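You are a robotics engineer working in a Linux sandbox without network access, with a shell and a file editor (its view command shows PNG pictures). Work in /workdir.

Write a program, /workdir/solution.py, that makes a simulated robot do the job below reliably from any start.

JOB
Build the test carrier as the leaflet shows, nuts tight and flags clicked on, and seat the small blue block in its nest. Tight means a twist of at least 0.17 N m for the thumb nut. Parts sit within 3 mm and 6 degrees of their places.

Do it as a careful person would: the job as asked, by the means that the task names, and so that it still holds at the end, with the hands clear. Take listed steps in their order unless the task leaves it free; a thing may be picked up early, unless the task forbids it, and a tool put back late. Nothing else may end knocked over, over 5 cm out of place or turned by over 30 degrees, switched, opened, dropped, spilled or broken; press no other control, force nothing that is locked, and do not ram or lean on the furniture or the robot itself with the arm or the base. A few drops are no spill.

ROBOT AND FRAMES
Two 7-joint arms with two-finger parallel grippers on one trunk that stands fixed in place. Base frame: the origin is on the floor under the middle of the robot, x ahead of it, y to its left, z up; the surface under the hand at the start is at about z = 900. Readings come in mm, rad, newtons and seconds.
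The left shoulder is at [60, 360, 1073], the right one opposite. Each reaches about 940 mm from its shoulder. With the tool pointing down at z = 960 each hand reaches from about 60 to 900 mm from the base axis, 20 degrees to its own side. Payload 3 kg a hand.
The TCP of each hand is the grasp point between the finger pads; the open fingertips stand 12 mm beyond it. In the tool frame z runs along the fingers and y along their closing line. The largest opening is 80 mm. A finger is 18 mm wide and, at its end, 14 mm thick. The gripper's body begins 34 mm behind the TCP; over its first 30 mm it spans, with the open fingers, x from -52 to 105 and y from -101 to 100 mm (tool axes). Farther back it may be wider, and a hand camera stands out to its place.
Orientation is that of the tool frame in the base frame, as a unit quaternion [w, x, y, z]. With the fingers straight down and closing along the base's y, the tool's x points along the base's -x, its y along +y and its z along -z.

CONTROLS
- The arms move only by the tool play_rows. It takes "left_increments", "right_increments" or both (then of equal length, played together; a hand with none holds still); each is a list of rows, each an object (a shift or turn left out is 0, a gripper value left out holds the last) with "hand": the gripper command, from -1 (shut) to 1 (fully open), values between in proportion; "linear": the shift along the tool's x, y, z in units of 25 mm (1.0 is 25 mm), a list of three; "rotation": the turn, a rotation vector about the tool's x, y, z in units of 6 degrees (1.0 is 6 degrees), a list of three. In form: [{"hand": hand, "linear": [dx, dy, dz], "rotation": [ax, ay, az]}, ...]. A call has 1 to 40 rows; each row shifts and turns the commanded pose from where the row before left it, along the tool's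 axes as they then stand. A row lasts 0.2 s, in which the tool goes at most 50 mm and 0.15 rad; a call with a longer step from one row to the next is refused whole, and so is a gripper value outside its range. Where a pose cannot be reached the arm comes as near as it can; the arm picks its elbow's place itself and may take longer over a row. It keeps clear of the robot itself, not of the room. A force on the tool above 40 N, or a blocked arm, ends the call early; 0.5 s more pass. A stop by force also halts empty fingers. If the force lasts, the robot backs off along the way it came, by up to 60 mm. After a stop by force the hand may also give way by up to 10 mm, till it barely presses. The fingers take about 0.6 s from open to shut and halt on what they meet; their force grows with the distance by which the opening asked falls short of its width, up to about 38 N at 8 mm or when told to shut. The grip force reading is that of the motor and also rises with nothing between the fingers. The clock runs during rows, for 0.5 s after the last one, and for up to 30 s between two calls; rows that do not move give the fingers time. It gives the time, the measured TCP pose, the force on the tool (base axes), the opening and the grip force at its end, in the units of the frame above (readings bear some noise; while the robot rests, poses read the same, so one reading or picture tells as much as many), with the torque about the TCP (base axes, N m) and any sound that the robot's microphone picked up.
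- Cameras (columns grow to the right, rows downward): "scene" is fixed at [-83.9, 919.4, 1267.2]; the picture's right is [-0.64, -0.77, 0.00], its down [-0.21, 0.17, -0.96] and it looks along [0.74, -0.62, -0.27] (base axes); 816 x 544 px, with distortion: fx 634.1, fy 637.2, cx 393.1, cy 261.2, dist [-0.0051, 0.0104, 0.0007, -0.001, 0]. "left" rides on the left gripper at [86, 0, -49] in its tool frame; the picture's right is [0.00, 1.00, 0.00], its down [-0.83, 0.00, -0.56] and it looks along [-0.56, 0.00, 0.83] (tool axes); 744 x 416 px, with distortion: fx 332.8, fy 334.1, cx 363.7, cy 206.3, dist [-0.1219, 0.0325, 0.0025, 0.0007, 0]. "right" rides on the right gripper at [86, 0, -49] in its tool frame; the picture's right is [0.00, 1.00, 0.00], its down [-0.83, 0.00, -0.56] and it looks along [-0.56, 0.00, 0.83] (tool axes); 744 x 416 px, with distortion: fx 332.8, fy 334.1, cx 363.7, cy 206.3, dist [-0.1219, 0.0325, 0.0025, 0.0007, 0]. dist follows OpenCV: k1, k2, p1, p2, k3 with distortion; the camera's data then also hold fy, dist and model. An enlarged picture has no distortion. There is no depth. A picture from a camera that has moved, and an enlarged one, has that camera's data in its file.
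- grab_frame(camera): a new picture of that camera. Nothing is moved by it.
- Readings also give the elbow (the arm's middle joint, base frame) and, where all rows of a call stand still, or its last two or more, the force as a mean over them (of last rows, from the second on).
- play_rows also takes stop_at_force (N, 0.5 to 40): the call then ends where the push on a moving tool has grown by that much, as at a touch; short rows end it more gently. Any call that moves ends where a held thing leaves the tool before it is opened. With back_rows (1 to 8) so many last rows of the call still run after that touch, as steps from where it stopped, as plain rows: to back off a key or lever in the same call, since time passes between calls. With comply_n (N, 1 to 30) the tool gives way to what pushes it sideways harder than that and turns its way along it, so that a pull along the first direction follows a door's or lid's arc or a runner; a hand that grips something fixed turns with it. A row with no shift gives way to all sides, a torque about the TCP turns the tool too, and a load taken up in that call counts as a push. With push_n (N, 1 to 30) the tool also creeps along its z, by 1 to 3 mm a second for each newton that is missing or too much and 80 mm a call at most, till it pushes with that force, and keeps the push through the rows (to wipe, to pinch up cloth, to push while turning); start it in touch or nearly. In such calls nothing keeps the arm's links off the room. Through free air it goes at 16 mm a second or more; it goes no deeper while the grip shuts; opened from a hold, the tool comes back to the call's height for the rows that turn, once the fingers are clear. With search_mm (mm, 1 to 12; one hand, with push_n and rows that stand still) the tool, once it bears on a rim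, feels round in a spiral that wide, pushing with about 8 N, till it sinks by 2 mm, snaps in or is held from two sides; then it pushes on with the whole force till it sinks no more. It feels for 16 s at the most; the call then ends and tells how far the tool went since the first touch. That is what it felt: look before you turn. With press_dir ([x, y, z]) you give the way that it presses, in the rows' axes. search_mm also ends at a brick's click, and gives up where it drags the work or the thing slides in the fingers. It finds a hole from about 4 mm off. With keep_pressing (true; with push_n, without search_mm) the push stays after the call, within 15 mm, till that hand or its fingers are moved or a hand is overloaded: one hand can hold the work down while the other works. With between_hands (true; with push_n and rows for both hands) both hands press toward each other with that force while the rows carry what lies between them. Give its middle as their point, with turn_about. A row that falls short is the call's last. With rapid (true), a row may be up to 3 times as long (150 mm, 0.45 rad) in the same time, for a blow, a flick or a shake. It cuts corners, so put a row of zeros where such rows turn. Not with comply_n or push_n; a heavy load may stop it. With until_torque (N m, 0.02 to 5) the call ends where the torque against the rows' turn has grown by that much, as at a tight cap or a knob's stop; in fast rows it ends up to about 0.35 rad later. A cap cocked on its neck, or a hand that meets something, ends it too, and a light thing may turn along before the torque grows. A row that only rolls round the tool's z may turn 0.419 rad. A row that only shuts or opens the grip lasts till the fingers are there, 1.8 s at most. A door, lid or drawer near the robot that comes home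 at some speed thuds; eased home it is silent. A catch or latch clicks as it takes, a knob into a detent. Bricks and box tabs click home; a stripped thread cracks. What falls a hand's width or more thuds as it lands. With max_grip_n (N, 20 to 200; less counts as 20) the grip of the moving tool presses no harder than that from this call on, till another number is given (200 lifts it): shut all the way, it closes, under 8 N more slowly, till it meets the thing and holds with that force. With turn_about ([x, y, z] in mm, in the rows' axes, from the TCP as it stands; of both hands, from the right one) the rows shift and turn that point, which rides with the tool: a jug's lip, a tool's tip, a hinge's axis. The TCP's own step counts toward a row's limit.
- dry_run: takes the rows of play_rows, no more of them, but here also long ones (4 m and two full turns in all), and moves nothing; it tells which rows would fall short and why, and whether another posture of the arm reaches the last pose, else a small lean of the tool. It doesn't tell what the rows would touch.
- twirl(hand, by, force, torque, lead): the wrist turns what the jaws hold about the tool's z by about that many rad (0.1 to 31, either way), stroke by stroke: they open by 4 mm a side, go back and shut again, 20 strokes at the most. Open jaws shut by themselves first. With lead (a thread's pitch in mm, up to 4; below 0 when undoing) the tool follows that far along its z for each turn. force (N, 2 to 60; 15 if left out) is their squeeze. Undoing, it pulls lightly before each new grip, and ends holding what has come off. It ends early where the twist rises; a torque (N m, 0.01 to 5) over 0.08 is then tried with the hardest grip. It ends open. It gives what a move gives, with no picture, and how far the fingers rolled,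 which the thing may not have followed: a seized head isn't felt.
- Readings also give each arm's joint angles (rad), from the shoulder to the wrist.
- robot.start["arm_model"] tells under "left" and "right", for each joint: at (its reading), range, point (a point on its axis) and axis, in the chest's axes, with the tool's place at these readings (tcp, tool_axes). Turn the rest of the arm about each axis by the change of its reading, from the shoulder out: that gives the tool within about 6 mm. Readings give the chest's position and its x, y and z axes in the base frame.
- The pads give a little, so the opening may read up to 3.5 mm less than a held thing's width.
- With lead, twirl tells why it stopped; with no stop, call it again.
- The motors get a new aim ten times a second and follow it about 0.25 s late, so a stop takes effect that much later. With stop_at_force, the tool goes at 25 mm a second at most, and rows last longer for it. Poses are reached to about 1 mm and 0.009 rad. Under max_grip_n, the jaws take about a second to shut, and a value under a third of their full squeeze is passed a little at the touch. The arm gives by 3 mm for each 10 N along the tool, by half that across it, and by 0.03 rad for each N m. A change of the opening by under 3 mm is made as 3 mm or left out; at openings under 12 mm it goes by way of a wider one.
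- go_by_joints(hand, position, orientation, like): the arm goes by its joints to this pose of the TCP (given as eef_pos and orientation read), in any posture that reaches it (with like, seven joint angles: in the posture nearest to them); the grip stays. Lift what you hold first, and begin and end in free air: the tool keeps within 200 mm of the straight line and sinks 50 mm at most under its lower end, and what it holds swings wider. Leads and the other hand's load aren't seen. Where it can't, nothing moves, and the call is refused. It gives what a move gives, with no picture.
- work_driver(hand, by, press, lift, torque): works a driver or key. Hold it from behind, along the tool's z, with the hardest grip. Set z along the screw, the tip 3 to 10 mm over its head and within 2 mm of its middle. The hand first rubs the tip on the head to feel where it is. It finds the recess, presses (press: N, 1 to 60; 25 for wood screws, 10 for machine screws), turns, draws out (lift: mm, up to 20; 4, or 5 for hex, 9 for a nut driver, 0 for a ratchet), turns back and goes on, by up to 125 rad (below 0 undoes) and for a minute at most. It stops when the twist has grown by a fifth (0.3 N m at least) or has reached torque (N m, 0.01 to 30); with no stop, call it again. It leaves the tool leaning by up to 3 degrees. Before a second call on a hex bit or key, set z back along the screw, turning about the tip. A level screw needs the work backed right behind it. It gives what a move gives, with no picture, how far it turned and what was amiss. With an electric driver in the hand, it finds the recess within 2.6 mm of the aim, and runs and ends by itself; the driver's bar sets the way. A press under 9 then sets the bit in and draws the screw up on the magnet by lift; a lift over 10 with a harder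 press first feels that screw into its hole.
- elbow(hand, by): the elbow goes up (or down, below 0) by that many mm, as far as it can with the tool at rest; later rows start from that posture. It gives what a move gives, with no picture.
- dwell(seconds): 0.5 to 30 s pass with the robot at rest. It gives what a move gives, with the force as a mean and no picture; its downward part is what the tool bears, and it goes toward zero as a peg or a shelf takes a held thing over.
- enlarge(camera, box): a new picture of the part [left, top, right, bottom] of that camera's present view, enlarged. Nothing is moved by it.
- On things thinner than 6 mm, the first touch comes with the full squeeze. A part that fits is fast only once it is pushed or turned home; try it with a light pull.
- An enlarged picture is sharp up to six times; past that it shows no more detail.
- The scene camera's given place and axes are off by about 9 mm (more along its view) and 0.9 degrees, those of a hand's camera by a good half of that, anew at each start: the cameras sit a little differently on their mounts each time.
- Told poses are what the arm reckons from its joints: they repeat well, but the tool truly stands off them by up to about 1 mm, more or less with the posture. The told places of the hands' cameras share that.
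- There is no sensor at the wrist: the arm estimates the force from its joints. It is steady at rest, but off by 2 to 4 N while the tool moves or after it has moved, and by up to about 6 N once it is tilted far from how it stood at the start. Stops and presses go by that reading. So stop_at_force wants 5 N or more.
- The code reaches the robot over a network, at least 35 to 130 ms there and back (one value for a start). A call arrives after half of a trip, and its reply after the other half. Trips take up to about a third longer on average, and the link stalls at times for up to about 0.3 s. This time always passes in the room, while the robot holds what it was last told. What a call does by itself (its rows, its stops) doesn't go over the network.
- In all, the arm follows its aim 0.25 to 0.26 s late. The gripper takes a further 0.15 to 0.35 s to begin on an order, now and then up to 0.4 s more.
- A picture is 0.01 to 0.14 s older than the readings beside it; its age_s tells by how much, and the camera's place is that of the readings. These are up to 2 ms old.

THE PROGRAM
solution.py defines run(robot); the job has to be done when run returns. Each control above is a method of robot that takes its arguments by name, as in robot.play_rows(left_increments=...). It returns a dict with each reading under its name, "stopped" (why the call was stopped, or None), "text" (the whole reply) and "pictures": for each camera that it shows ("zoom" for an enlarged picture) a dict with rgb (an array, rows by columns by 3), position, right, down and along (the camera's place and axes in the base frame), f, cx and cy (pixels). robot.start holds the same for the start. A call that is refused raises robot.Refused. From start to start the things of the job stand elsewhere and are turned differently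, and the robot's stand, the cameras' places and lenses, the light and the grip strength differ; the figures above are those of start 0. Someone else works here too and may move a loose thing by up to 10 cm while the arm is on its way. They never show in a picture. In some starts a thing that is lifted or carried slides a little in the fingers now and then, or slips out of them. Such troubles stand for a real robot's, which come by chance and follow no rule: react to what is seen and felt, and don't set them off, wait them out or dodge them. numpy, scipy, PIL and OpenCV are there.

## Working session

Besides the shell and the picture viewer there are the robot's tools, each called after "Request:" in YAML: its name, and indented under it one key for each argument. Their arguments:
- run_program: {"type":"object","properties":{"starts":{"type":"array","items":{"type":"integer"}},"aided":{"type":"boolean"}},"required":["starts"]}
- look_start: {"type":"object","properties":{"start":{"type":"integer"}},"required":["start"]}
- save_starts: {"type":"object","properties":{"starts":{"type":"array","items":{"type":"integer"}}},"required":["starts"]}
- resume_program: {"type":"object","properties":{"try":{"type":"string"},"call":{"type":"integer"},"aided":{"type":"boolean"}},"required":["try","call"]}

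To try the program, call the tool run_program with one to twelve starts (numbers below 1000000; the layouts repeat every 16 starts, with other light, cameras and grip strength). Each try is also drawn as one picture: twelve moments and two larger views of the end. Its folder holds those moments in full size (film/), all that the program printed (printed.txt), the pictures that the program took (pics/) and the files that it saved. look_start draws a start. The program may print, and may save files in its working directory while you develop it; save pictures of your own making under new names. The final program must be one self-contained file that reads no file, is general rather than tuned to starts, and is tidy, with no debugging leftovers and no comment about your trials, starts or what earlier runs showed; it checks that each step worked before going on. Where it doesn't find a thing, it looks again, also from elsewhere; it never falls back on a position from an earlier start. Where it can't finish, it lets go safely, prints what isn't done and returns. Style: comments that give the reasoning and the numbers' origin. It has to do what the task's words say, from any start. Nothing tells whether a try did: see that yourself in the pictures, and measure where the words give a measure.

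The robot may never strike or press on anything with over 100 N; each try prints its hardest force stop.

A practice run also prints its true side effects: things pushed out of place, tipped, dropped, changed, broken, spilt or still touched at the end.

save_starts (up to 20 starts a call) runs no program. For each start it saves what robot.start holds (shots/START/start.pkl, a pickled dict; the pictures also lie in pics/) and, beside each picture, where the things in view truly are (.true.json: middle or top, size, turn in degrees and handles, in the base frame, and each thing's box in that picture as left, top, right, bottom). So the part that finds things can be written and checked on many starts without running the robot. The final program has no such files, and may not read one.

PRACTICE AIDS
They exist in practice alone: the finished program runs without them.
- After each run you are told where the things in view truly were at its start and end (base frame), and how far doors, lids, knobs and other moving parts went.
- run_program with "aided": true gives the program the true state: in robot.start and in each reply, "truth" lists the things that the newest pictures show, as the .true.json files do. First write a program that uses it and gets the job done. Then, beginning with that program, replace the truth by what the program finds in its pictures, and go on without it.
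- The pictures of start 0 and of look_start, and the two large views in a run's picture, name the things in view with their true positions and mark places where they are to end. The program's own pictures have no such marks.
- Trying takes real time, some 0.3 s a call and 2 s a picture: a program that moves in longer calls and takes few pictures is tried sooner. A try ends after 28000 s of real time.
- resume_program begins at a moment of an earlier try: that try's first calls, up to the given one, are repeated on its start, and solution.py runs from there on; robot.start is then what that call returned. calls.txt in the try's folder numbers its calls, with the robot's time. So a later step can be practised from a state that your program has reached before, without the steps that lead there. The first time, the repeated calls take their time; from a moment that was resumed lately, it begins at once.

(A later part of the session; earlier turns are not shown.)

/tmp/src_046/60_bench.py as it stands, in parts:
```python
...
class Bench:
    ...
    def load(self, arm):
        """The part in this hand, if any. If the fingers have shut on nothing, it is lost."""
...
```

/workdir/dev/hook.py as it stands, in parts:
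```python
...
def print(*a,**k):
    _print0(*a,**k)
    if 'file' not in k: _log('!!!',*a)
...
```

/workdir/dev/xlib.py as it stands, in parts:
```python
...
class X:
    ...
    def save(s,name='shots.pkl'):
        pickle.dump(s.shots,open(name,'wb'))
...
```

```bash
cd /workdir; ls runs/046_start120/pics/ | grep png | tr '\n' ' '; echo; sed -n 120,200p runs/046_start120/calls.txt | grep -n enlarge | tr '\n' ' '; cat dev/off.py; cat dev/hook.py
```

```text
000_left.png 000_right.png 000_scene.png 006_zoom.png 008_zoom.png 011_zoom.png 013_zoom.png 017_zoom.png 019_zoom.png 022_zoom.png 024_zoom.png 027_zoom.png 029_zoom.png 032_zoom.png 036_zoom.png 039_zoom.png 041_zoom.png 044_zoom.png 048_zoom.png 054_zoom.png 056_zoom.png 066_zoom.png 073_zoom.png 077_zoom.png 080_zoom.png 083_zoom.png 089_zoom.png 092_zoom.png 108_zoom.png 110_zoom.png 113_zoom.png 119_zoom.png 121_zoom.png 133_zoom.png 135_zoom.png 139_zoom.png 144_zoom.png 147_zoom.png 155_zoom.png 161_zoom.png 165_zoom.png 168_zoom.png 171_zoom.png 176_zoom.png 178_zoom.png 186_zoom.png 188_zoom.png 191_zoom.png 197_zoom.png 199_zoom.png 206_zoom.png 208_zoom.png 211_zoom.png 213_zoom.png 215_zoom.png 217_zoom.png 219_zoom.png 222_zoom.png 226_zoom.png 228_zoom.png 231_zoom.png 233_zoom.png 236_zoom.png 239_zoom.png 241_zoom.png 243_zoom.png 245_zoom.png 248_zoom.png 250_zoom.png 252_zoom.png 254_zoom.png 256_zoom.png 259_zoom.png 261_zoom.png 263_zoom.png 265_zoom.png 267_zoom.png 270_zoom.png 272_zoom.png 274_zoom.png 276_zoom.png 279_zoom.png 281_zoom.png 283_zoom.png 285_zoom.png 287_zoom.png 291_zoom.png 293_zoom.png 295_zoom.png 297_zoom.png 
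1:120 266.9 s enlarge 8:127 284.0 s enlarge 13:132 298.5 s enlarge 17:136 303.0 s enlarge 19:138 318.4 s enlarge 22:141 323.6 s enlarge 27:146 332.1 s enlarge 29:148 334.6 s enlarge 36:155 343.6 s enlarge 38:157 345.7 s enlarge 41:160 350.8 s enlarge 46:165 359.1 s enlarge 48:167 362.2 s enlarge 55:174 371.0 s enlarge 57:176 372.8 s enlarge 59:178 375.9 s enlarge 61:180 379.4 s enlarge 63:182 381.6 s enlarge 65:184 389.1 s enlarge 67:186 395.0 s enlarge 69:188 405.4 s enlarge 73:192 418.9 s enlarge 75:194 422.2 s enlarge 77:196 429.5 s enlarge 79:198 433.0 s enlarge import sys,glob,pickle,json,time,os
import numpy as np, cv2
np.set_printoptions(precision=2,suppress=True,linewidth=200)
for f in sorted(glob.glob('/workdir/src/*.py')): exec(compile(open(f).read(),f,'exec'))
def qpose(p,q):
    T=shift(*p); T[:3,:3]=Rotation.from_quat([*q[1:],q[0]]).as_matrix(); return T
def pinhole(p):
    if 'dist' not in p: return p
    K=np.array([[p['f'],0,p['cx']],[0,p['fy'],p['cy']],[0,0,1]]); N=K.copy(); N[1,1]=p['f']
    return dict(rgb=cv2.undistort(p['rgb'],K,np.array(p['dist']),None,N),f=p['f'],cx=p['cx'],cy=p['cy'])
def mkview(s,cams):
    h=s['hand']; r=s['read']; p=pinhole(s['pic'])
    v=View(p,qpose(r[h+'_eef_pos'],r[h+'_orientation']),cams[h],r[h+'_width']); v.rgb=p['rgb']; v.tag=s['tag']; v.hand=h
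    return v
def cams(): return {h:Thing(None,nominal_mount()) for h in ('left','right')}
def load(path,c=None):
    c=c or cams(); return [mkview(s,c) for s in pickle.load(open(path,'rb'))],c
def survey(n): return load(glob.glob(f'/workdir/runs/01[12]_start{n}/shots.pkl')[0])
def cal0():
    x=np.load('/workdir/dev/cal0_tool.npy'); a=np.arctan2(.5615,.8275)
    A0=np.array([[0,1,0],[-np.cos(a),0,-np.sin(a)],[-np.sin(a),0,np.cos(a)]])
    T=shift(*(np.array([85.6,0,-48.5])+x[4:7])); T[:3,:3]=(Rotation.from_rotvec(x[7:10]).as_matrix()@A0).T; return T
SH={'belt jig':'JIG','belt bracket':'BRACKET','carrier puck':'PUCK','spacer':'SPACER','washer':'WASHER','small block':'BLOCK','thumb nut':'NUT','sensor flag':'FLAG'}
def truth(n):
    T={}
    for c in ('scene','left','right'):
        for t in json.load(open(f'/workdir/shots/{n%16}/pics/000_{c}.true.json'))['things']: T[(t['name'],tuple(t['centre']))]=t
    out=[]
    for t in T.values():
        if t['name'] in SH:
            s=globals()[SH[t['name']]]; out.append(Thing(s,shift(*t['centre'][:2],COUNTER+(REST if s in(BRACKET,WASHER) else 0))@turn('z',t['yaw'])))
    return out
def draw(v,things,others=(),z=1,gamma=0.7,crop=None):
    im=(255*(v.rgb[...,::-1]/255.)**gamma).astype(np.uint8)
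    im=cv2.resize(im,None,fx=z,fy=z,interpolation=cv2.INTER_CUBIC)
    for t in things:
        P=v.visible_edges(t,others)[0] if t is not v.fingers else apply(t.pose,t.shape.edges[:,:3])
        if len(P):
            for u in v.project(P)[0]: cv2.circle(im,(int((u[0]+.5)*z*16-8),int((u[1]+.5)*z*16-8)),16,(0,255,0),-1,cv2.LINE_AA,4)
    return im
def desc(T):
    return np.r_[T[:3,3],Rotation.from_matrix(T[:3,:3]).as_euler('ZYX',degrees=True)]
def delta(T): return np.r_[T[:3,3],np.degrees(Rotation.from_matrix(T[:3,:3]).as_rotvec())]
def grid(ims,out,cols=2):
    h=max(i.shape[0] for i in ims); w=max(i.shape[1] for i in ims)
    M=np.zeros(((len(ims)+cols-1)//cols*h,cols*w,3),np.uint8)
    for k,i in enumerate(ims): M[k//cols*h:k//cols*h+i.shape[0],k%cols*w:k%cols*w+i.shape[1]]=i
    cv2.imwrite(out,M)
NAMES={s.name:s for s in (JIG,REST_BAR,RAIL,BRACKET,SPACER,PUCK,WASHER,NUT,FLAG,BLOCK,CUP,MEASURE,LEAFLET,BOTTLES)}
def runview(run,n):
    d=pickle.load(open(f'/workdir/runs/{run}/view{n:03d}.pkl','rb'))
    v=View(d['pic'],d['tool'],Thing(None,d['mount']),d['opening']); v.rgb=d['pic']['rgb']; v.truth=d['truth']; v.side=d['side']; v.opening=d['opening']
    v.things=[Thing(NAMES[a],b) for a,b,c in d['things']]; v.held=[t for t,(a,b,c) in zip(v.things,d['things']) if c]
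    return v
def rect(v,F,u,w,k=1.5):
    a,b=np.meshgrid(np.arange(u[0],u[1],1/k),np.arange(w[1],w[0],-1/k))
    uv=v.project(apply(F,np.c_[a.ravel(),b.ravel(),0*a.ravel()]))[0].astype(np.float32).reshape(*a.shape,2)
    return cv2.remap(v.rgb[...,::-1].copy(),uv[...,0],uv[...,1],cv2.INTER_CUBIC)
class FakeRobot:
    def __init__(s,n): s.start=pickle.load(open(f'/workdir/shots/{n%16}/start.pkl','rb'))
def runjob(run,n):
    """A Job with the things as they were known at view n of a run (stack linked to the jig)."""
    v=runview(run,n); job=Job(FakeRobot(int(run.split('start')[1]))); job.seen=v.things; job.jig,=job.all(JIG)
    for t in job.seen:
        if t is not job.jig and t not in v.held and apart(t.pose,job.jig.pose)<45 and t.pose[2,3]>920: t.put(t.pose,job.jig)
    if job.arms[0].side!=v.side: job.arms.reverse()
    a=job.arms[0]; a.camera=v.camera; r=a.readings; r[a.side+'_eef_pos']=v.tool[:3,3]; q=Rotation.from_matrix(v.tool[:3,:3]).as_quat(); r[a.side+'_orientation']=[q[3],*q[:3]]; a.aim=a.pose
    for t in v.held: t.put(t.pose,a)
    return job,v
def top(things,out,x=(330,830),y=(-330,430),k=1.6,extra=()):
    im=np.full((int((x[1]-x[0])*k),int((y[1]-y[0])*k),3),255,np.uint8)
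    for t in list(things)+list(extra):
        P=t.points(); P=P[np.argsort(P[:,2])]
        for p in P:
            c=cv2.applyColorMap(np.uint8([[np.clip((p[2]-900)*2.5,0,255)]]),cv2.COLORMAP_JET)[0,0]
            cv2.circle(im,(int((y[1]-p[1])*k),int((x[1]-p[0])*k)),1,[int(q) for q in c],-1)
    if out: cv2.imwrite(out,im)
    return im
def crop(v,things,centre,r_mm=45,size=440,others=None):
    c,d=v.project(np.array([centre],float)); c=c[0]; r=r_mm*v.lens[0,0]/d[0]; z=size/(2*r); x0,y0=c[0]-r,c[1]-r
    im=cv2.warpAffine((255*(v.rgb[...,::-1]/255.)**0.7).astype(np.uint8),np.float32([[z,0,-x0*z],[0,z,-y0*z]]),(size,size),flags=cv2.INTER_CUBIC)
    for t,col in zip(things,((0,255,0),(0,0,255),(255,0,255),(255,255,0))*5):
        P=v.visible_edges(t,others or [])[0]
        if len(P):
            for u in v.project(P)[0]: cv2.circle(im,(int((u[0]-x0)*z),int((u[1]-y0)*z)),1,col,-1)
    return im


# ======================================================================= DEV HOOK (not in the final program)
import warnings as _w; _w.filterwarnings("ignore",message="Gimbal")
import time as _time, pickle as _pickle, os as _os, traceback as _tb
np.set_printoptions(precision=2, suppress=True, linewidth=200)
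class _D: quiet=False; job=None; n=0; shots=[]; truth=None; calls=0; t0=_time.time(); log=None; fits=[]; robot=None
def _log(*a):
    if _D.log is None: _D.log=open('log.txt','w')
    print(*a,file=_D.log,flush=True)
def _desc(T): return np.r_[T[:3,3],Rotation.from_matrix(T[:3,:3]).as_euler('ZYX',degrees=True)].round(1)
def _delta(T): return np.r_[T[:3,3],np.degrees(Rotation.from_matrix(T[:3,:3]).as_rotvec())].round(2)
_call0=Arm.call
def _call(self,control,**k):
    t=_time.time(); _D.calls+=1; h=self.side
    try: r=_call0(self,control,**k)
    except Trouble as e:
        _log('  #%d %s %s RAISED %s'%(_D.calls,h[0],control,e),self.numbers(self.pose).round(1),'w',self.opening,self.readings.get('stopped')); raise
    if control=='enlarge': _D.reply=r; return r
    rows=k.get(h+'_increments',[]); hand=[x['hand'] for x in rows if 'hand' in x]
    extra=[l for l in r['text'].split('\n') if not l.startswith(('clock','left_','right_','chest','left joints','right joints','stops so far','truth')) and l.strip()]
    _log('  #%d t%.0f %s %s n%d%s%s'%(_D.calls,r['clock'],h[0],control[:5],len(rows),' hand%.0f'%((hand[0]+1)*40) if hand else '',' stop%g'%k['stop_at_force'] if 'stop_at_force' in k else ''),self.numbers(self.pose).round(1),'F',r[h+'_ft_force'],'w',r[h+'_width'],'J',np.round(r[h+'_joint angles'],1)[:3].tolist(),'sw %.0f'%np.linalg.norm(self.links(self.pose)[1][1]-r[h+'_elbow']),'(%.0fs)'%(_time.time()-t),' | '.join(extra)[:300])
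    return r
Arm.call=_call
_NAMES={'jig':'belt jig','bracket':'belt bracket','puck':'carrier puck','spacer':'spacer','washer':'washer','block':'small block','thumb nut':'thumb nut','flag':'sensor flag'}
_look0=Arm.look
def _look(self):
    v=_look0(self); r=_D.reply; p=r['pictures']['zoom']
    v.rgb=p['rgb']; v.n=_D.n; _D.n+=1; v.truth=r.get('truth')
    state=[(t.shape.name,t.pose.copy(),t.on is self) for t in _D.job.things]
    _pickle.dump(dict(pic={k:p[k] for k in('rgb','f','cx','cy')},tool=self.pose,mount=self.camera.local.copy(),opening=self.opening,side=self.side,truth=v.truth,things=state),open('view%03d.pkl'%v.n,'wb'))
    _log('  #%d look %d'%(_D.calls,v.n),self.side,*[l for l in r['text'].split('\n') if 'heard' in l])
    return v
Arm.look=_look
def _err(view,thing):
    c=[t for t in (view.truth or []) if t['name']==_NAMES.get(thing.shape.name)]
    if not c: return ''
    mid=apply(thing.pose,(0,0,thing.shape.height/2)); t=min(c,key=lambda t:np.linalg.norm(t['centre']-mid))
    return 'ERR %s yaw %.1f truetilt %s'%((mid-t['centre']).round(1),wrap(heading(thing.pose[:,0])-t['yaw'],thing.shape.period or 1e-6),t.get('tilt'))
def _draw(view,things,others):
    im=cv2.resize((255*(view.rgb[...,::-1]/255.)**0.7).astype(np.uint8),None,fx=2,fy=2,interpolation=cv2.INTER_CUBIC)
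    for t in things:
        P=view.visible_edges(t,others)[0] if t.shape.name!='fingers' else apply(t.pose,t.shape.edges[:,:3])
        if len(P):
            for u in view.project(P)[0]: cv2.circle(im,(int((u[0]+.5)*32-8),int((u[1]+.5)*32-8)),14,(0,255,0),-1,cv2.LINE_AA,4)
    cv2.imwrite('o%03d.jpg'%view.n,im)
_fit0=fit
def fit(sightings,freedom,reaches,others=()):
    m=_fit0(sightings,freedom,reaches,others)
    if not _D.quiet and 0<len(sightings)<=3 and hasattr(sightings[0][0],'n'):
        v=sightings[0][0]
        _log('     fit v%d %.2f'%(v.n,m),*['%s %s %s;'%(t.shape.name,_desc(t.pose),_err(v,t)) for t in dict.fromkeys(t for _,t in sightings) if t.shape.name!='fingers'])
        v.drawn=getattr(v,'drawn',set())|{t for _,t in sightings}; _draw(v,v.drawn,others)
    return m
def _wrap(owner,name,after=None):
    f=getattr(owner,name)
    def g(self,*a,**k):
        _log('>',name,*[x.shape.name for x in a if hasattr(x,'shape') and isinstance(x.shape,Shape)][:1],'[%.0f real, %.0f cpu]'%(_time.time()-_D.t0,_time.process_time()))
        r=f(self,*a,**k)
        if after: after(self,r,*a)
        return r
    setattr(owner,name,g)
def _after_survey(job,r):
    for t in job.things: _log('    thing',t.shape.name,_desc(t.pose)[:4])
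def _after_cal(job,r,views): _log('    cal %.2f'%r,_desc(job.jig.pose)[:4],*[(a.side,_delta(inverse(nominal_mount())@a.camera.local)) for a in job.arms])
def _after_grasp(job,g,*a): _log('    grasp',g.arm.side,'yaw',g.yaw,'bends',g.bends.round(1),'room %.1f cost %.1f'%(g.room,g.cost))
def _after_reloc(job,r,part,*a): _log('    found',part.shape.name,_desc(part.pose),'truth',[(t['centre'],t['yaw'],t.get('tilt')) for t in (_D.reply.get('truth') or []) if t['name']==_NAMES.get(part.shape.name)])
_fh0=Job.find_hold
def _fh(self,view,part,guesses=()):
    exp=part.local; _D.quiet=True; m=_fh0(self,view,part,guesses); _D.quiet=False; L=shift(z=GRIPS[part.shape].depth)
    _log('    hold v%d %.2f'%(view.n,m),'moved',_delta(inverse(L)@part.local@inverse(exp)@L),_desc(part.pose),_err(view,part)); view.drawn=getattr(view,'drawn',set())|{part}; _draw(view,view.drawn,self.things)
    return m
Job.find_hold=_fh
def _quiet(owner,name):
    f=getattr(owner,name)
    def g(self,*a,**k):
        q=_D.quiet; _D.quiet=True
        try: return f(self,*a,**k)
        finally: _D.quiet=q
    setattr(owner,name,g)
_quiet(Overhead,'find')
_re0=Job.recheck
def _re(self,views,place,*a):
    q=_D.quiet; _D.quiet=True; before={t:t.pose for t in self.things}; r=_re0(self,views,place,*a); _D.quiet=q
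    near=[t for t in self.things if t.on is None and apart(t.pose,place)<130+t.shape.radius]
    _log('    recheck v%d'%views[0].n,*['%s %s;'%(t.shape.name,'MISSING' if t in r else '%.1f'%apart(t.pose,before[t])) for t in near],*[_err(views[0],t) for t in near if apart(t.pose,place)<6]); _draw(views[0],near,self.things)
    return r
Job.recheck=_re
for _n,_a in dict(survey=_after_survey,calibrate=_after_cal,search=None,relocate=_after_reloc,relocate_jig=None,drag=None,click_on=None,choose_grasp=_after_grasp,pick=None,place=None,set_aside=None,inspect=None,tighten=None,ease_past=None).items(): _wrap(Job,_n,_a)
_init0=Job.__init__
def _init(self,robot): _init0(self,robot); _D.job=self
Job.__init__=_init
_print0=print
def print(*a,**k):
    _print0(*a,**k)
    if 'file' not in k: _log('!!!',*a)
_run0=run
def run(robot):
    try: _run0(robot)
    except Exception: print(_tb.format_exc())
    _log('END [%.0f real, %.0f cpu]'%(_time.time()-_D.t0,_time.process_time()))
```

```bash
cd /workdir; cat src/30_vision.py
```

```text
# -------------------------------------------------------------------------------------- seeing

CAMERA_SLANT = 34   # a hand's camera looks this far off the fingers' direction
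# A thing matches with 0.8 to 1 if its pose is right and it shows well, with about 0.5 if it is
# there but a little different, and with up to 0.3 if it is not there at all.
SURE_MATCH, GOOD_MATCH, PRESENT = 0.78, 0.62, 0.42


def nominal_mount():
    """A hand camera's pose in the tool frame as the robot's description gives it."""
    mount = shift(86, 0, -49)
    mount[:3, :3] = unit(np.array([[0, 1, 0], [-0.83, 0, -0.56], [-0.56, 0, 0.83]])).T
    return mount


def sample(image, pixels):
    pixels = pixels.astype(np.float32)
    return cv2.remap(image, pixels[..., 0], pixels[..., 1], cv2.INTER_LINEAR, borderMode=cv2.BORDER_REPLICATE)


class View:
    """An undistorted picture from a hand camera, with the tool's pose when it was taken."""

    def __init__(self, picture, tool, camera, opening):
        self.tool, self.camera = tool, camera
        self.fingers = Thing(fingers(round(opening, 1)), tool)
        self.lens = np.array([[picture['f'], 0, picture['cx']], [0, picture['f'], picture['cy']], [0, 0, 1]])
        self.image = cv2.GaussianBlur(picture['rgb'].astype(np.float32), (0, 0), 0.8) + 12   # never black

    @property
    def pose(self):
        return self.tool @ self.camera.local

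    def project(self, points):
        """Pixels and depths of points of the base frame."""
        local = apply(inverse(self.pose), points) @ self.lens.T
        return local[:, :2] / np.maximum(local[:, 2:], 1e-3), local[:, 2]

    def rays(self, pixels):
        return np.c_[pixels, np.ones(len(pixels))] @ np.linalg.inv(self.lens).T @ self.pose[:3, :3].T

    def hidden(self, points, things, grow):
        hidden = np.zeros(len(points), bool)
        for thing in things:
            hidden |= thing.hides(points, self.pose[:3, 3], grow)
        return hidden

    def visible_edges(self, thing, others):
        """Places, directions and kinds of those edge points of a thing that this picture shows."""
        edges = carried(thing.pose, thing.shape.seen_from(apply(inverse(thing.pose), self.pose[:3, 3])))
        points, along = edges[:, :3], edges[:, 3:6]
        pixels, depth = self.project(points)
        shown = (depth > 20) & (pixels > 4).all(1) & (pixels < np.array(self.image.shape[1::-1]) - 5).all(1)
        shown &= np.linalg.norm(np.cross(unit(points - self.pose[:3, 3]), along), axis=1) > 0.15   # not end-on
        lifted = points + 2 * unit(self.pose[:3, 3] - points)   # clear of what the thing stands on
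        shown &= ~self.hidden(lifted, [t for t in (self.fingers, *others) if t is not thing], 0.7)
        return points[shown], along[shown], edges[shown, 6]

    def trace(self, points, along, kinds, reach):
        """Looks across each expected edge point, up to reach mm either way, for the real edge.
        Gives the normal of the plane through the eye and that edge, the size of a pixel there,
        and whether there is an edge at all."""
        pixels, depth = self.project(points)
        ahead = unit(self.project(points + 0.1 * along)[0] - pixels)
        across = np.c_[ahead[:, 1], -ahead[:, 0]]
        size = depth / self.lens[0, 0]
        span = max(2.5, reach / np.median(size))
        offsets = np.arange(-int(span) - 4, int(span) + 4.1, 0.5)
        spots = pixels[:, None] + across[:, None] * offsets[:, None]
        profile = np.mean([sample(self.image, spots + k * ahead[:, None]) for k in range(-2, 3)], 0)
        profile /= profile.mean((1, 2), keepdims=True)   # contrast counts, not the light's strength
        step = np.linalg.norm(np.gradient(profile, 0.5, axis=1), axis=2) / np.sqrt(3)
        width = max(1.5, 0.8 / np.median(size))
        ridge = gaussian_filter1d(profile.mean(2), width, axis=1, order=2) * 2 * width
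        response = np.where((kinds == DARK_LINE)[:, None], ridge, step)
        peaks = (response == maximum_filter(response, (1, 3))) & (np.abs(offsets) <= span)
        # The root lets a faint edge where it is expected win over a bold one farther off.
        best = (np.sqrt(np.maximum(response, 0)) * np.exp(-(offsets / span) ** 2) * peaks).argmax(1)
        best, rows = np.clip(best, 1, len(offsets) - 2), np.arange(len(points))
        before, peak, after = (response[rows, best + k] for k in (-1, 0, 1))
        found = offsets[best] + 0.25 * (before - after) / np.minimum(before - 2 * peak + after, -1e-9)
        is_edge = peaks[rows, best] & (peak > 0.012)   # about three times the pictures' grain
        return unit(np.cross(self.rays(pixels + found[:, None] * across), along)), size, is_edge


def fit(sightings, freedom, reaches, others=()):
    """Moves things and cameras till the things' edges lie on those in the pictures.

    sightings: pairs of a view and a thing in it. freedom: for each thing or camera that may move,
    how far it may be off along and about its own x, y and z. reaches: how far edges are looked
    for, in one round after another. Gives the share of the edge points that match in the end."""
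    loose = list(freedom)
    spread = np.concatenate([np.r_[freedom[t][:3], np.radians(freedom[t][3:])] for t in loose]) + 1e-6
    moved = np.zeros(len(spread))
    for reach in (*reaches, reaches[-1]):
        misses, slopes, sizes, expected = [], [], [], 0
        for view, thing in sightings:
            points, along, kinds = view.visible_edges(thing, others)
            if len(points) < 6:
                continue
            expected += len(points)
            normals, size, is_edge = view.trace(points, along, kinds, reach)
            points, normals = points[is_edge], normals[is_edge]
            slope = np.zeros((len(points), len(loose), 6))
            for mover, pose, sign in [(t, t.pose, 1) for t in thing.carriers()] + [(view.camera, view.pose, -1)]:
                if mover in freedom:
                    own = normals @ pose[:3, :3]
                    slope[:, loose.index(mover)] = sign * np.c_[own, np.cross(apply(inverse(pose), points), own)]
            misses.append(((points - view.pose[:3, 3]) * normals).sum(1))
            slopes.append(slope.reshape(len(points), len(spread)))
            sizes.append(size[is_edge])
        if expected < 12:
            return 0.0
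        miss, slope = np.concatenate(misses), np.vstack(slopes)
        noise = np.hypot(0.15, 0.35 * np.concatenate(sizes))   # the shape's own error and the picture's
        step = np.zeros(len(spread))
        for tolerance in (reach, reach / 2, reach / 4, reach / 8):
            weight = 1 / (1 + ((miss + slope @ step) / np.maximum(1.5 * noise, tolerance)) ** 2) ** 2
            weight /= 4 * noise ** 2   # neighbouring points err alike: about four count as one
            step = -np.linalg.solve((slope.T * weight) @ slope + np.diag(spread ** -2),
                                    (slope.T * weight) @ miss + moved / spread ** 2)
        moved += step
        for mover, change in zip(loose, step.reshape(-1, 6)):
            mover.local = mover.local @ twist(change)
    return np.sum(np.abs(miss + slope @ step) < 2.5 * noise) / expected


def is_in_view(thing, views, others):
    """Whether the views would show enough of a thing to tell if it is there."""
    return sum(len(view.visible_edges(thing, others)[0]) for view in views) >= 20


def settle(thing, views, others, reach=4.0, rings=2):
    """Slides a thing that rests on something level into the place where the views show it. From
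    over 2 mm off a fit may catch on the wrong edges, so it starts anew from rings round about."""
    def attempt(start):
        frame = Thing(None, shift(*start[:3, 3]))
        thing.put(start, frame)
        freedom = {frame: (reach, reach, 0.5, 0, 0, 4)}   # the camera's height is a little uncertain too
        match = fit([(view, thing) for view in views], freedom, (reach, reach * 0.6, reach * 0.35), others)
        return match, raised(thing.pose, start[2, 3] - thing.pose[2, 3])

    first = thing.pose
    match, pose = attempt(first)
    for ring in range(1, rings + 1):
        if match < SURE_MATCH:
            steps = [turn('z', angle)[:2, 0] * 3.5 * ring for angle in range(0, 360, 60 // ring)]
            best = max((attempt(shift(*step) @ first) for step in steps), key=lambda result: result[0])
            match, pose = best if best[0] >= SURE_MATCH else (match, pose)
    thing.put(pose)
    return match


def lean(thing, views, others, level_match):
    """Tilts a thing, if the views clearly show that it leans on something. Gives the match."""
    level, middle = thing.pose, shift(*thing.middle())
    results = [(level_match + 0.1, level_match, level)]
    for tilt in [np.eye(4)] + [turn(axis, 15 * s) for axis in 'xy' for s in SIDES]:
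        frame = Thing(None, middle)
        thing.put(middle @ tilt @ inverse(middle) @ level, frame)
        match = fit([(view, thing) for view in views], {frame: (3, 3, 3, 10, 10, 4)}, (4, 2.5, 1.5, 1), others)
        if thing.pose[:3, 2] @ level[:3, 2] < np.cos(np.radians(4)) and thing.can_rest(others):
            results.append((match, match, thing.pose))
    _, match, pose = max(results, key=lambda result: result[0])
    if not thing.shape.period and abs(pose[2, 2]) < 0.99:   # a round thing keeps its y level
        pose = pose @ turn('z', heading(-pose[2]))
    thing.put(pose)
    return match


def find_fingers(views):
    """Corrects a camera's place on its mount by where it sees the hand's own fingers. Of all
    places within four times its stated error, that one wins at which it is dark inside the pads'
    borders and light outside. Darkness counts more, as the grey shanks have light outside too."""
    view = views[0]
    brightest = cv2.GaussianBlur(np.max([v.image.mean(2) for v in views], 0), (0, 0), 1.5)
    edges, mount = view.fingers.shape.edges, view.camera.local
    inward = 1.2 * unit(np.cross(edges[:, :3] - mount[:3, 3], edges[:, 3:6]))
    ticks = [np.arange(-most, most + 1, 1.25) for most in (12.5, 12.5, 25)]
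    errors, score = np.stack(np.meshgrid(*ticks), -1).reshape(-1, 1, 3), 0
    for side, weight in ((1, -1.5), (-1, 1)):
        local = (apply(inverse(mount), edges[:, :3] + side * inward) - errors) @ view.lens.T
        score += weight * np.log(sample(brightest, local[..., :2] / local[..., 2:])).mean(1)
    view.camera.local = mount @ shift(*errors[score.argmax(), 0])
    return fit([(v, v.fingers) for v in views], {view.camera: (3, 3, 3, 0.3, 0.3, 0.3)}, (2, 1, 0.6))


class Overhead:
    """Several views laid over one another as seen from straight above. For a chosen height, what
    lies at that height falls on the same spot in all of them, and everything else is smeared."""
    CELL = 2   # mm

    def __init__(self, views, x, y, others):
        self.views, self.others, self.layers = views, others, {}
        self.corner = np.array([x[0], y[0]])
        self.size = int((x[1] - x[0]) / self.CELL), int((y[1] - y[0]) / self.CELL)
        self.cells = np.stack(np.meshgrid(*map(np.arange, self.size)), -1) * self.CELL + self.corner
        self.sources = [self.source(view) for view in views]

    def source(self, view):
        """The picture's logarithm, balanced to the pale counter, and where it shows the counter."""
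        height, width = view.image.shape[:2]
        pixels = np.stack(np.meshgrid(np.arange(2, width, 4), np.arange(2, height, 4)), -1)
        rays, eye = view.rays(pixels.reshape(-1, 2)), view.pose[:3, 3]
        floor = eye + rays * (COUNTER + 10 - eye[2]) / np.minimum(rays[:, 2:], -1e-3)
        free = ~view.hidden(floor, [view.fingers], 3) & ~view.hidden(floor, self.others, 1)
        free = cv2.resize(free.reshape(pixels.shape[:2]).astype(np.float32), (width, height))
        image = np.log(view.image)
        flat = image[::4, ::4].reshape(-1, 3)
        return image - np.median(flat[flat.sum(1) > np.median(flat.sum(1))], 0), free

    def layer(self, z):
        """At height z: the edges (their doubled direction as a complex number, so that light on
        dark counts like dark on light), the mean colour, and how many views show each cell."""
        if z not in self.layers:
            edges, colour, count = 0, 0, 0
            fine = (self.size[0] * self.CELL, self.size[1] * self.CELL)
            first = self.corner - (self.CELL - 1) / 2
            for view, (image, free) in zip(self.views, self.sources):
                plane = view.lens @ (inverse(view.pose) @ shift(*first, z))[:3, [0, 1, 3]]
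                flags = cv2.INTER_LINEAR | cv2.WARP_INVERSE_MAP
                flat = cv2.warpPerspective(image, plane, fine, flags=flags, borderMode=cv2.BORDER_REPLICATE)
                shown = self.coarse(cv2.warpPerspective(free, plane, fine, flags=flags)) > 0.99
                dx, dy = (cv2.Sobel(flat, -1, *order, scale=1 / 8) for order in ((1, 0), (0, 1)))
                xx, yy, xy = (self.coarse(product).mean(2) for product in (dx * dx, dy * dy, dx * dy))
                # A step of 1.5 % per mm counts half: less is grain or a soft shadow.
                edges = edges + shown * (yy - xx - 2j * xy) / (xx + yy + 0.015 ** 2)
                colour = colour + shown[..., None] * self.coarse(flat)
                count = count + shown
            self.layers[z] = edges / np.maximum(count, 1), colour / np.maximum(count, 1)[..., None], count
        return self.layers[z]

    def coarse(self, image):
        return cv2.resize(image, self.size, interpolation=cv2.INTER_AREA)

    def gather(self, image, points, weights):
        """For each cell, the weighted sum of the image at these offsets from it."""
        reach = int(np.abs(points).max() / self.CELL) + 2
        kernel = np.zeros((2 * reach + 1,) * 2, np.float32)
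        column, row = (points / self.CELL + reach).T
        for up, right in itertools.product((0, 1), repeat=2):
            share = np.abs(1 - up - row % 1) * np.abs(1 - right - column % 1)
            np.add.at(kernel, (row.astype(int) + up, column.astype(int) + right), weights * share)
        return cv2.filter2D(image.astype(np.float32), -1, kernel, borderType=cv2.BORDER_CONSTANT)

    def edge_score(self, shape, stance):
        """How well the shape's edges, as seen from above, match at each cell: up to 1."""
        edges = carried(stance, shape.seen_from(apply(inverse(stance), (0.1, 0.1, 1e5))))
        edges = edges[np.abs(edges[:, 5]) < 0.6]   # steep ones show as points
        points, doubled = edges[:, :3], np.exp(2j * np.radians(heading(edges[:, 3:5].T)))
        heights, score = self.CELL * np.round(points[:, 2] / self.CELL), 0
        for z in np.unique(heights):
            field, here = self.layer(z)[0], heights == z
            score = score + self.gather(field.real, points[here, :2], doubled[here].real)
            score = score + self.gather(field.imag, points[here, :2], doubled[here].imag)
        return score / len(points)

    def paint_score(self, shape, stance):
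        """How much more of the shape's colour there is in its place than round about: up to 1."""
        points = apply(stance, shape.points)
        red, green, blue = np.moveaxis(self.layer(self.CELL * np.round(points[:, 2].mean() / self.CELL))[1], -1, 0)
        paint = np.clip(PAINTS[shape.paint](red - green, green - blue, (red + green + blue) / 3), 0, 1)
        inner = points[:, :2] * 0.7
        outer = points[:, :2] + unit(points[:, :2]) * (8 + shape.height / 2)
        outer = outer[shape.solids[0].distance(apply(inverse(stance), np.c_[outer, points[:, 2]])) > 6]
        return self.gather(paint, inner, 1 / len(inner)) - self.gather(paint, outer, 1 / len(outer))

    def candidates(self, shape, stance, yaws=None):
        """Poses of a shape that stands like stance, the likeliest first, each with its score."""
        if yaws is None:   # steps that move the shape's far points by less than two cells
            period = shape.period or (360 if abs(stance[2, 2]) < 0.99 else 1)
            yaws = np.arange(0, period, min(15, 200 / shape.radius))
        best, best_yaw = np.full(self.size[::-1], -9.0), np.zeros(self.size[::-1])
        for yaw in yaws:
            turned = turn('z', yaw) @ stance
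            score = self.edge_score(shape, turned)
            if shape.paint:
                score = (score + self.paint_score(shape, turned)) / 2
            best_yaw[score > best] = yaw
            best = np.maximum(best, score)
        rows, columns = np.nonzero((best == maximum_filter(best, 9)) & (best > 0.25))
        order = np.argsort(-best[rows, columns])
        for cell in zip(rows[order], columns[order]):
            yield shift(*self.cells[cell]) @ turn('z', best_yaw[cell]) @ stance, best[cell]

    def bare_counter(self, things):
        """Places on the bare counter, 20 mm apart, and points all along its bounds: its edge, the drip
        trays and all else that is not plain and pale. Among these things there is only counter."""
        edges, colour, count = self.layer(COUNTER)
        bare = np.uint8((np.abs(colour).max(2) < 0.3) & (np.abs(edges) < 0.35) & (count > 0))
        places = np.int32([(thing.pose[:2, 3] - self.corner) / self.CELL for thing in things])
        cv2.fillConvexPoly(bare, cv2.convexHull(places), 1)
        inner = binary_erosion(bare)
        return self.cells[::10, ::10][inner[::10, ::10]], self.cells[bare > inner]

    def find(self, shape, count, known, stances=None, may_lean=False, yaws=None, least=1.15):
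        """Up to count things of this shape besides the known ones. Each is judged by its score
        and the share of its edges that match; real parts get 1.3 to 1.8 in all."""
        def is_possible(guess):
            return guess[0].can_rest(known) if may_lean else not any(map(guess[0].overlaps, known))

        def ranked(entries):
            return sorted(entries, key=lambda entry: -entry[0] - entry[1])

        found, things = [], []
        for stance in stances or [shift(z=COUNTER)]:
            guesses = ((Thing(shape, pose), score) for pose, score in self.candidates(shape, stance, yaws))
            for thing, score in itertools.islice(filter(is_possible, guesses), count + 2):
                found.append((score, settle(thing, self.views, known, max(4.0, shape.radius / 30), 0), thing))
        if may_lean:
            found = [(score, lean(thing, self.views, known, match), thing) for score, match, thing in ranked(found)[:6]]
        for score, match, thing in ranked(found):
            if score + match >= least and not any(map(thing.overlaps, things + known)):
                things.append(thing)
        return things[:count]


# How surely a colour is a part's, from the logarithms of red over green, green over blue and the
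# brightness, all against the counter's. The limits lie midway between the parts' colours.
PAINTS = {
    'orange': lambda rg, gb, light: np.minimum((rg - 0.25) / 0.15, (gb - 0.2) / 0.2),
    'brass': lambda rg, gb, light: np.minimum((0.4 - rg) / 0.1, (gb - 0.2) / 0.25),
    'blue': lambda rg, gb, light: (-rg - 0.35) / 0.25,
    'black': lambda rg, gb, light: np.minimum((-light - 0.4) / 0.4, (0.45 - np.hypot(rg, gb)) / 0.2),
}
```

```bash
cd /workdir; python3 - <<'E'
import glob,json
d='runs/046_start120/'
calls=[l.split() for l in open(d+'calls.txt')]
en=[int(c[0]) for c in calls if c[-1]=='enlarge']
ps=sorted(glob.glob(d+'pics/*_zoom.png'))
print(len(en),len(ps))
for e,p in list(zip(en,ps))[28:52]:
    j=json.load(open(p[:-4]+'.json'))
    print(e,p.split('/')[-1],j.get('position'))
print(j)
E
cat /tmp/m1.py; grep -n "def look" -A14 src/40_arm.py
```

```text
87 87
96 119_zoom.png [459.8, 52.5, 1066.0]
98 121_zoom.png [566.2, 95.7, 1063.7]
108 133_zoom.png [567.6, 95.2, 1063.3]
110 135_zoom.png [662.9, 114.2, 1071.4]
113 139_zoom.png [664.5, 114.3, 987.8]
118 144_zoom.png [664.3, 114.5, 1071.3]
120 147_zoom.png [611.5, 271.0, 1070.8]
127 155_zoom.png [609.5, 269.9, 1035.6]
132 161_zoom.png [609.2, 269.6, 1017.5]
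136 165_zoom.png [609.4, 269.4, 1070.3]
138 168_zoom.png [475.1, 311.9, 1041.3]
141 171_zoom.png [475.0, 311.5, 970.2]
146 176_zoom.png [475.5, 313.1, 1041.0]
148 178_zoom.png [601.8, 339.7, 1039.0]
155 186_zoom.png [602.3, 339.7, 1038.7]
157 188_zoom.png [490.5, 364.2, 1054.1]
160 191_zoom.png [491.1, 364.3, 983.0]
165 197_zoom.png [489.3, 364.0, 1054.9]
167 199_zoom.png [611.3, 249.6, 1054.4]
174 206_zoom.png [611.9, 248.8, 1053.5]
176 208_zoom.png [623.2, 261.6, 1098.7]
178 211_zoom.png [535.0, 212.6, 1097.6]
180 213_zoom.png [550.1, 93.1, 1098.6]
182 215_zoom.png [467.5, 72.4, 1157.7]
{'position': [467.5, 72.4, 1157.7], 'right': [-0.5003, 0.8659, 0.0015], 'down': [0.7178, 0.4138, 0.5599], 'along': [0.4841, 0.2812, -0.8286], 'f': 294.2, 'cx': 365.2, 'cy': 209.2, 'age_s': 0.026}
import sys,glob,json,numpy as np
from PIL import Image,ImageDraw
def crop(f,p,half=75,size=400):
    j=json.load(open(f[:-4]+'.json')); d=np.array(p)-j['position']; z=d@j['along']
    u=j['cx']+j['f']*(d@j['right'])/z; v=j['cy']+j['f']*(d@j['down'])/z; r=half*j['f']/z
    im=Image.open(f).convert('RGB').crop((int(u-r),int(v-r),int(u+r),int(v+r))).resize((size,size),Image.LANCZOS)
    ImageDraw.Draw(im).text((4,4),f.split('/')[1][4:]+' '+f.split('/')[-1][:3],fill='yellow'); return im
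rows=[]
for s,p in ((109,(550,84,955)),(110,(474,139,955)),(111,(623,31,955))):
    fs=sorted(glob.glob(f'runs/037_start{s}/pics/*_zoom.png'))
    rows.append([crop(f,p) for f in (fs[-12],fs[-9],fs[-6],fs[-1])])
W=Image.new('RGB',(1600,1200))
for i,r in enumerate(rows):
    for k,im in enumerate(r): W.paste(im,(400*k,400*i))
W.save('/tmp/m1.png')
245:    def look(self):
246-        """A picture from the hand's camera. An enlarged one comes without distortion."""
247-        picture = self.call('enlarge', camera=self.side, box=FULL_FRAME)['pictures']['zoom']
248-        return View(picture, self.pose, self.camera, self.opening)
249-
250-
```

```bash
cd /workdir; python3 - <<'E'
import sys,glob,json,numpy as np
from PIL import Image,ImageDraw
def crop(f,p,half=75,size=400):
    j=json.load(open(f[:-4]+'.json')); d=np.array(p)-j['position']; z=d@j['along']
    u=j['cx']+j['f']*(d@j['right'])/z; v=j['cy']+j['f']*(d@j['down'])/z; r=half*j['f']/z
    im=Image.open(f).convert('RGB').crop((int(u-r),int(v-r),int(u+r),int(v+r))).resize((size,size),Image.LANCZOS)
    ImageDraw.Draw(im).text((4,4),f.split('/')[1][4:]+' '+f.split('/')[-1][:3],fill='yellow'); return im
ns=[178,186,199,206,208,211,213,215]
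W=Image.new('RGB',(1600,800))
for k,n in enumerate(ns): W.paste(crop('runs/046_start120/pics/%03d_zoom.png'%n,(618,200,955),65),(400*(k%4),400*(k//4)))
W.save('/tmp/g120.png')
E
```

```text
(no output)
```

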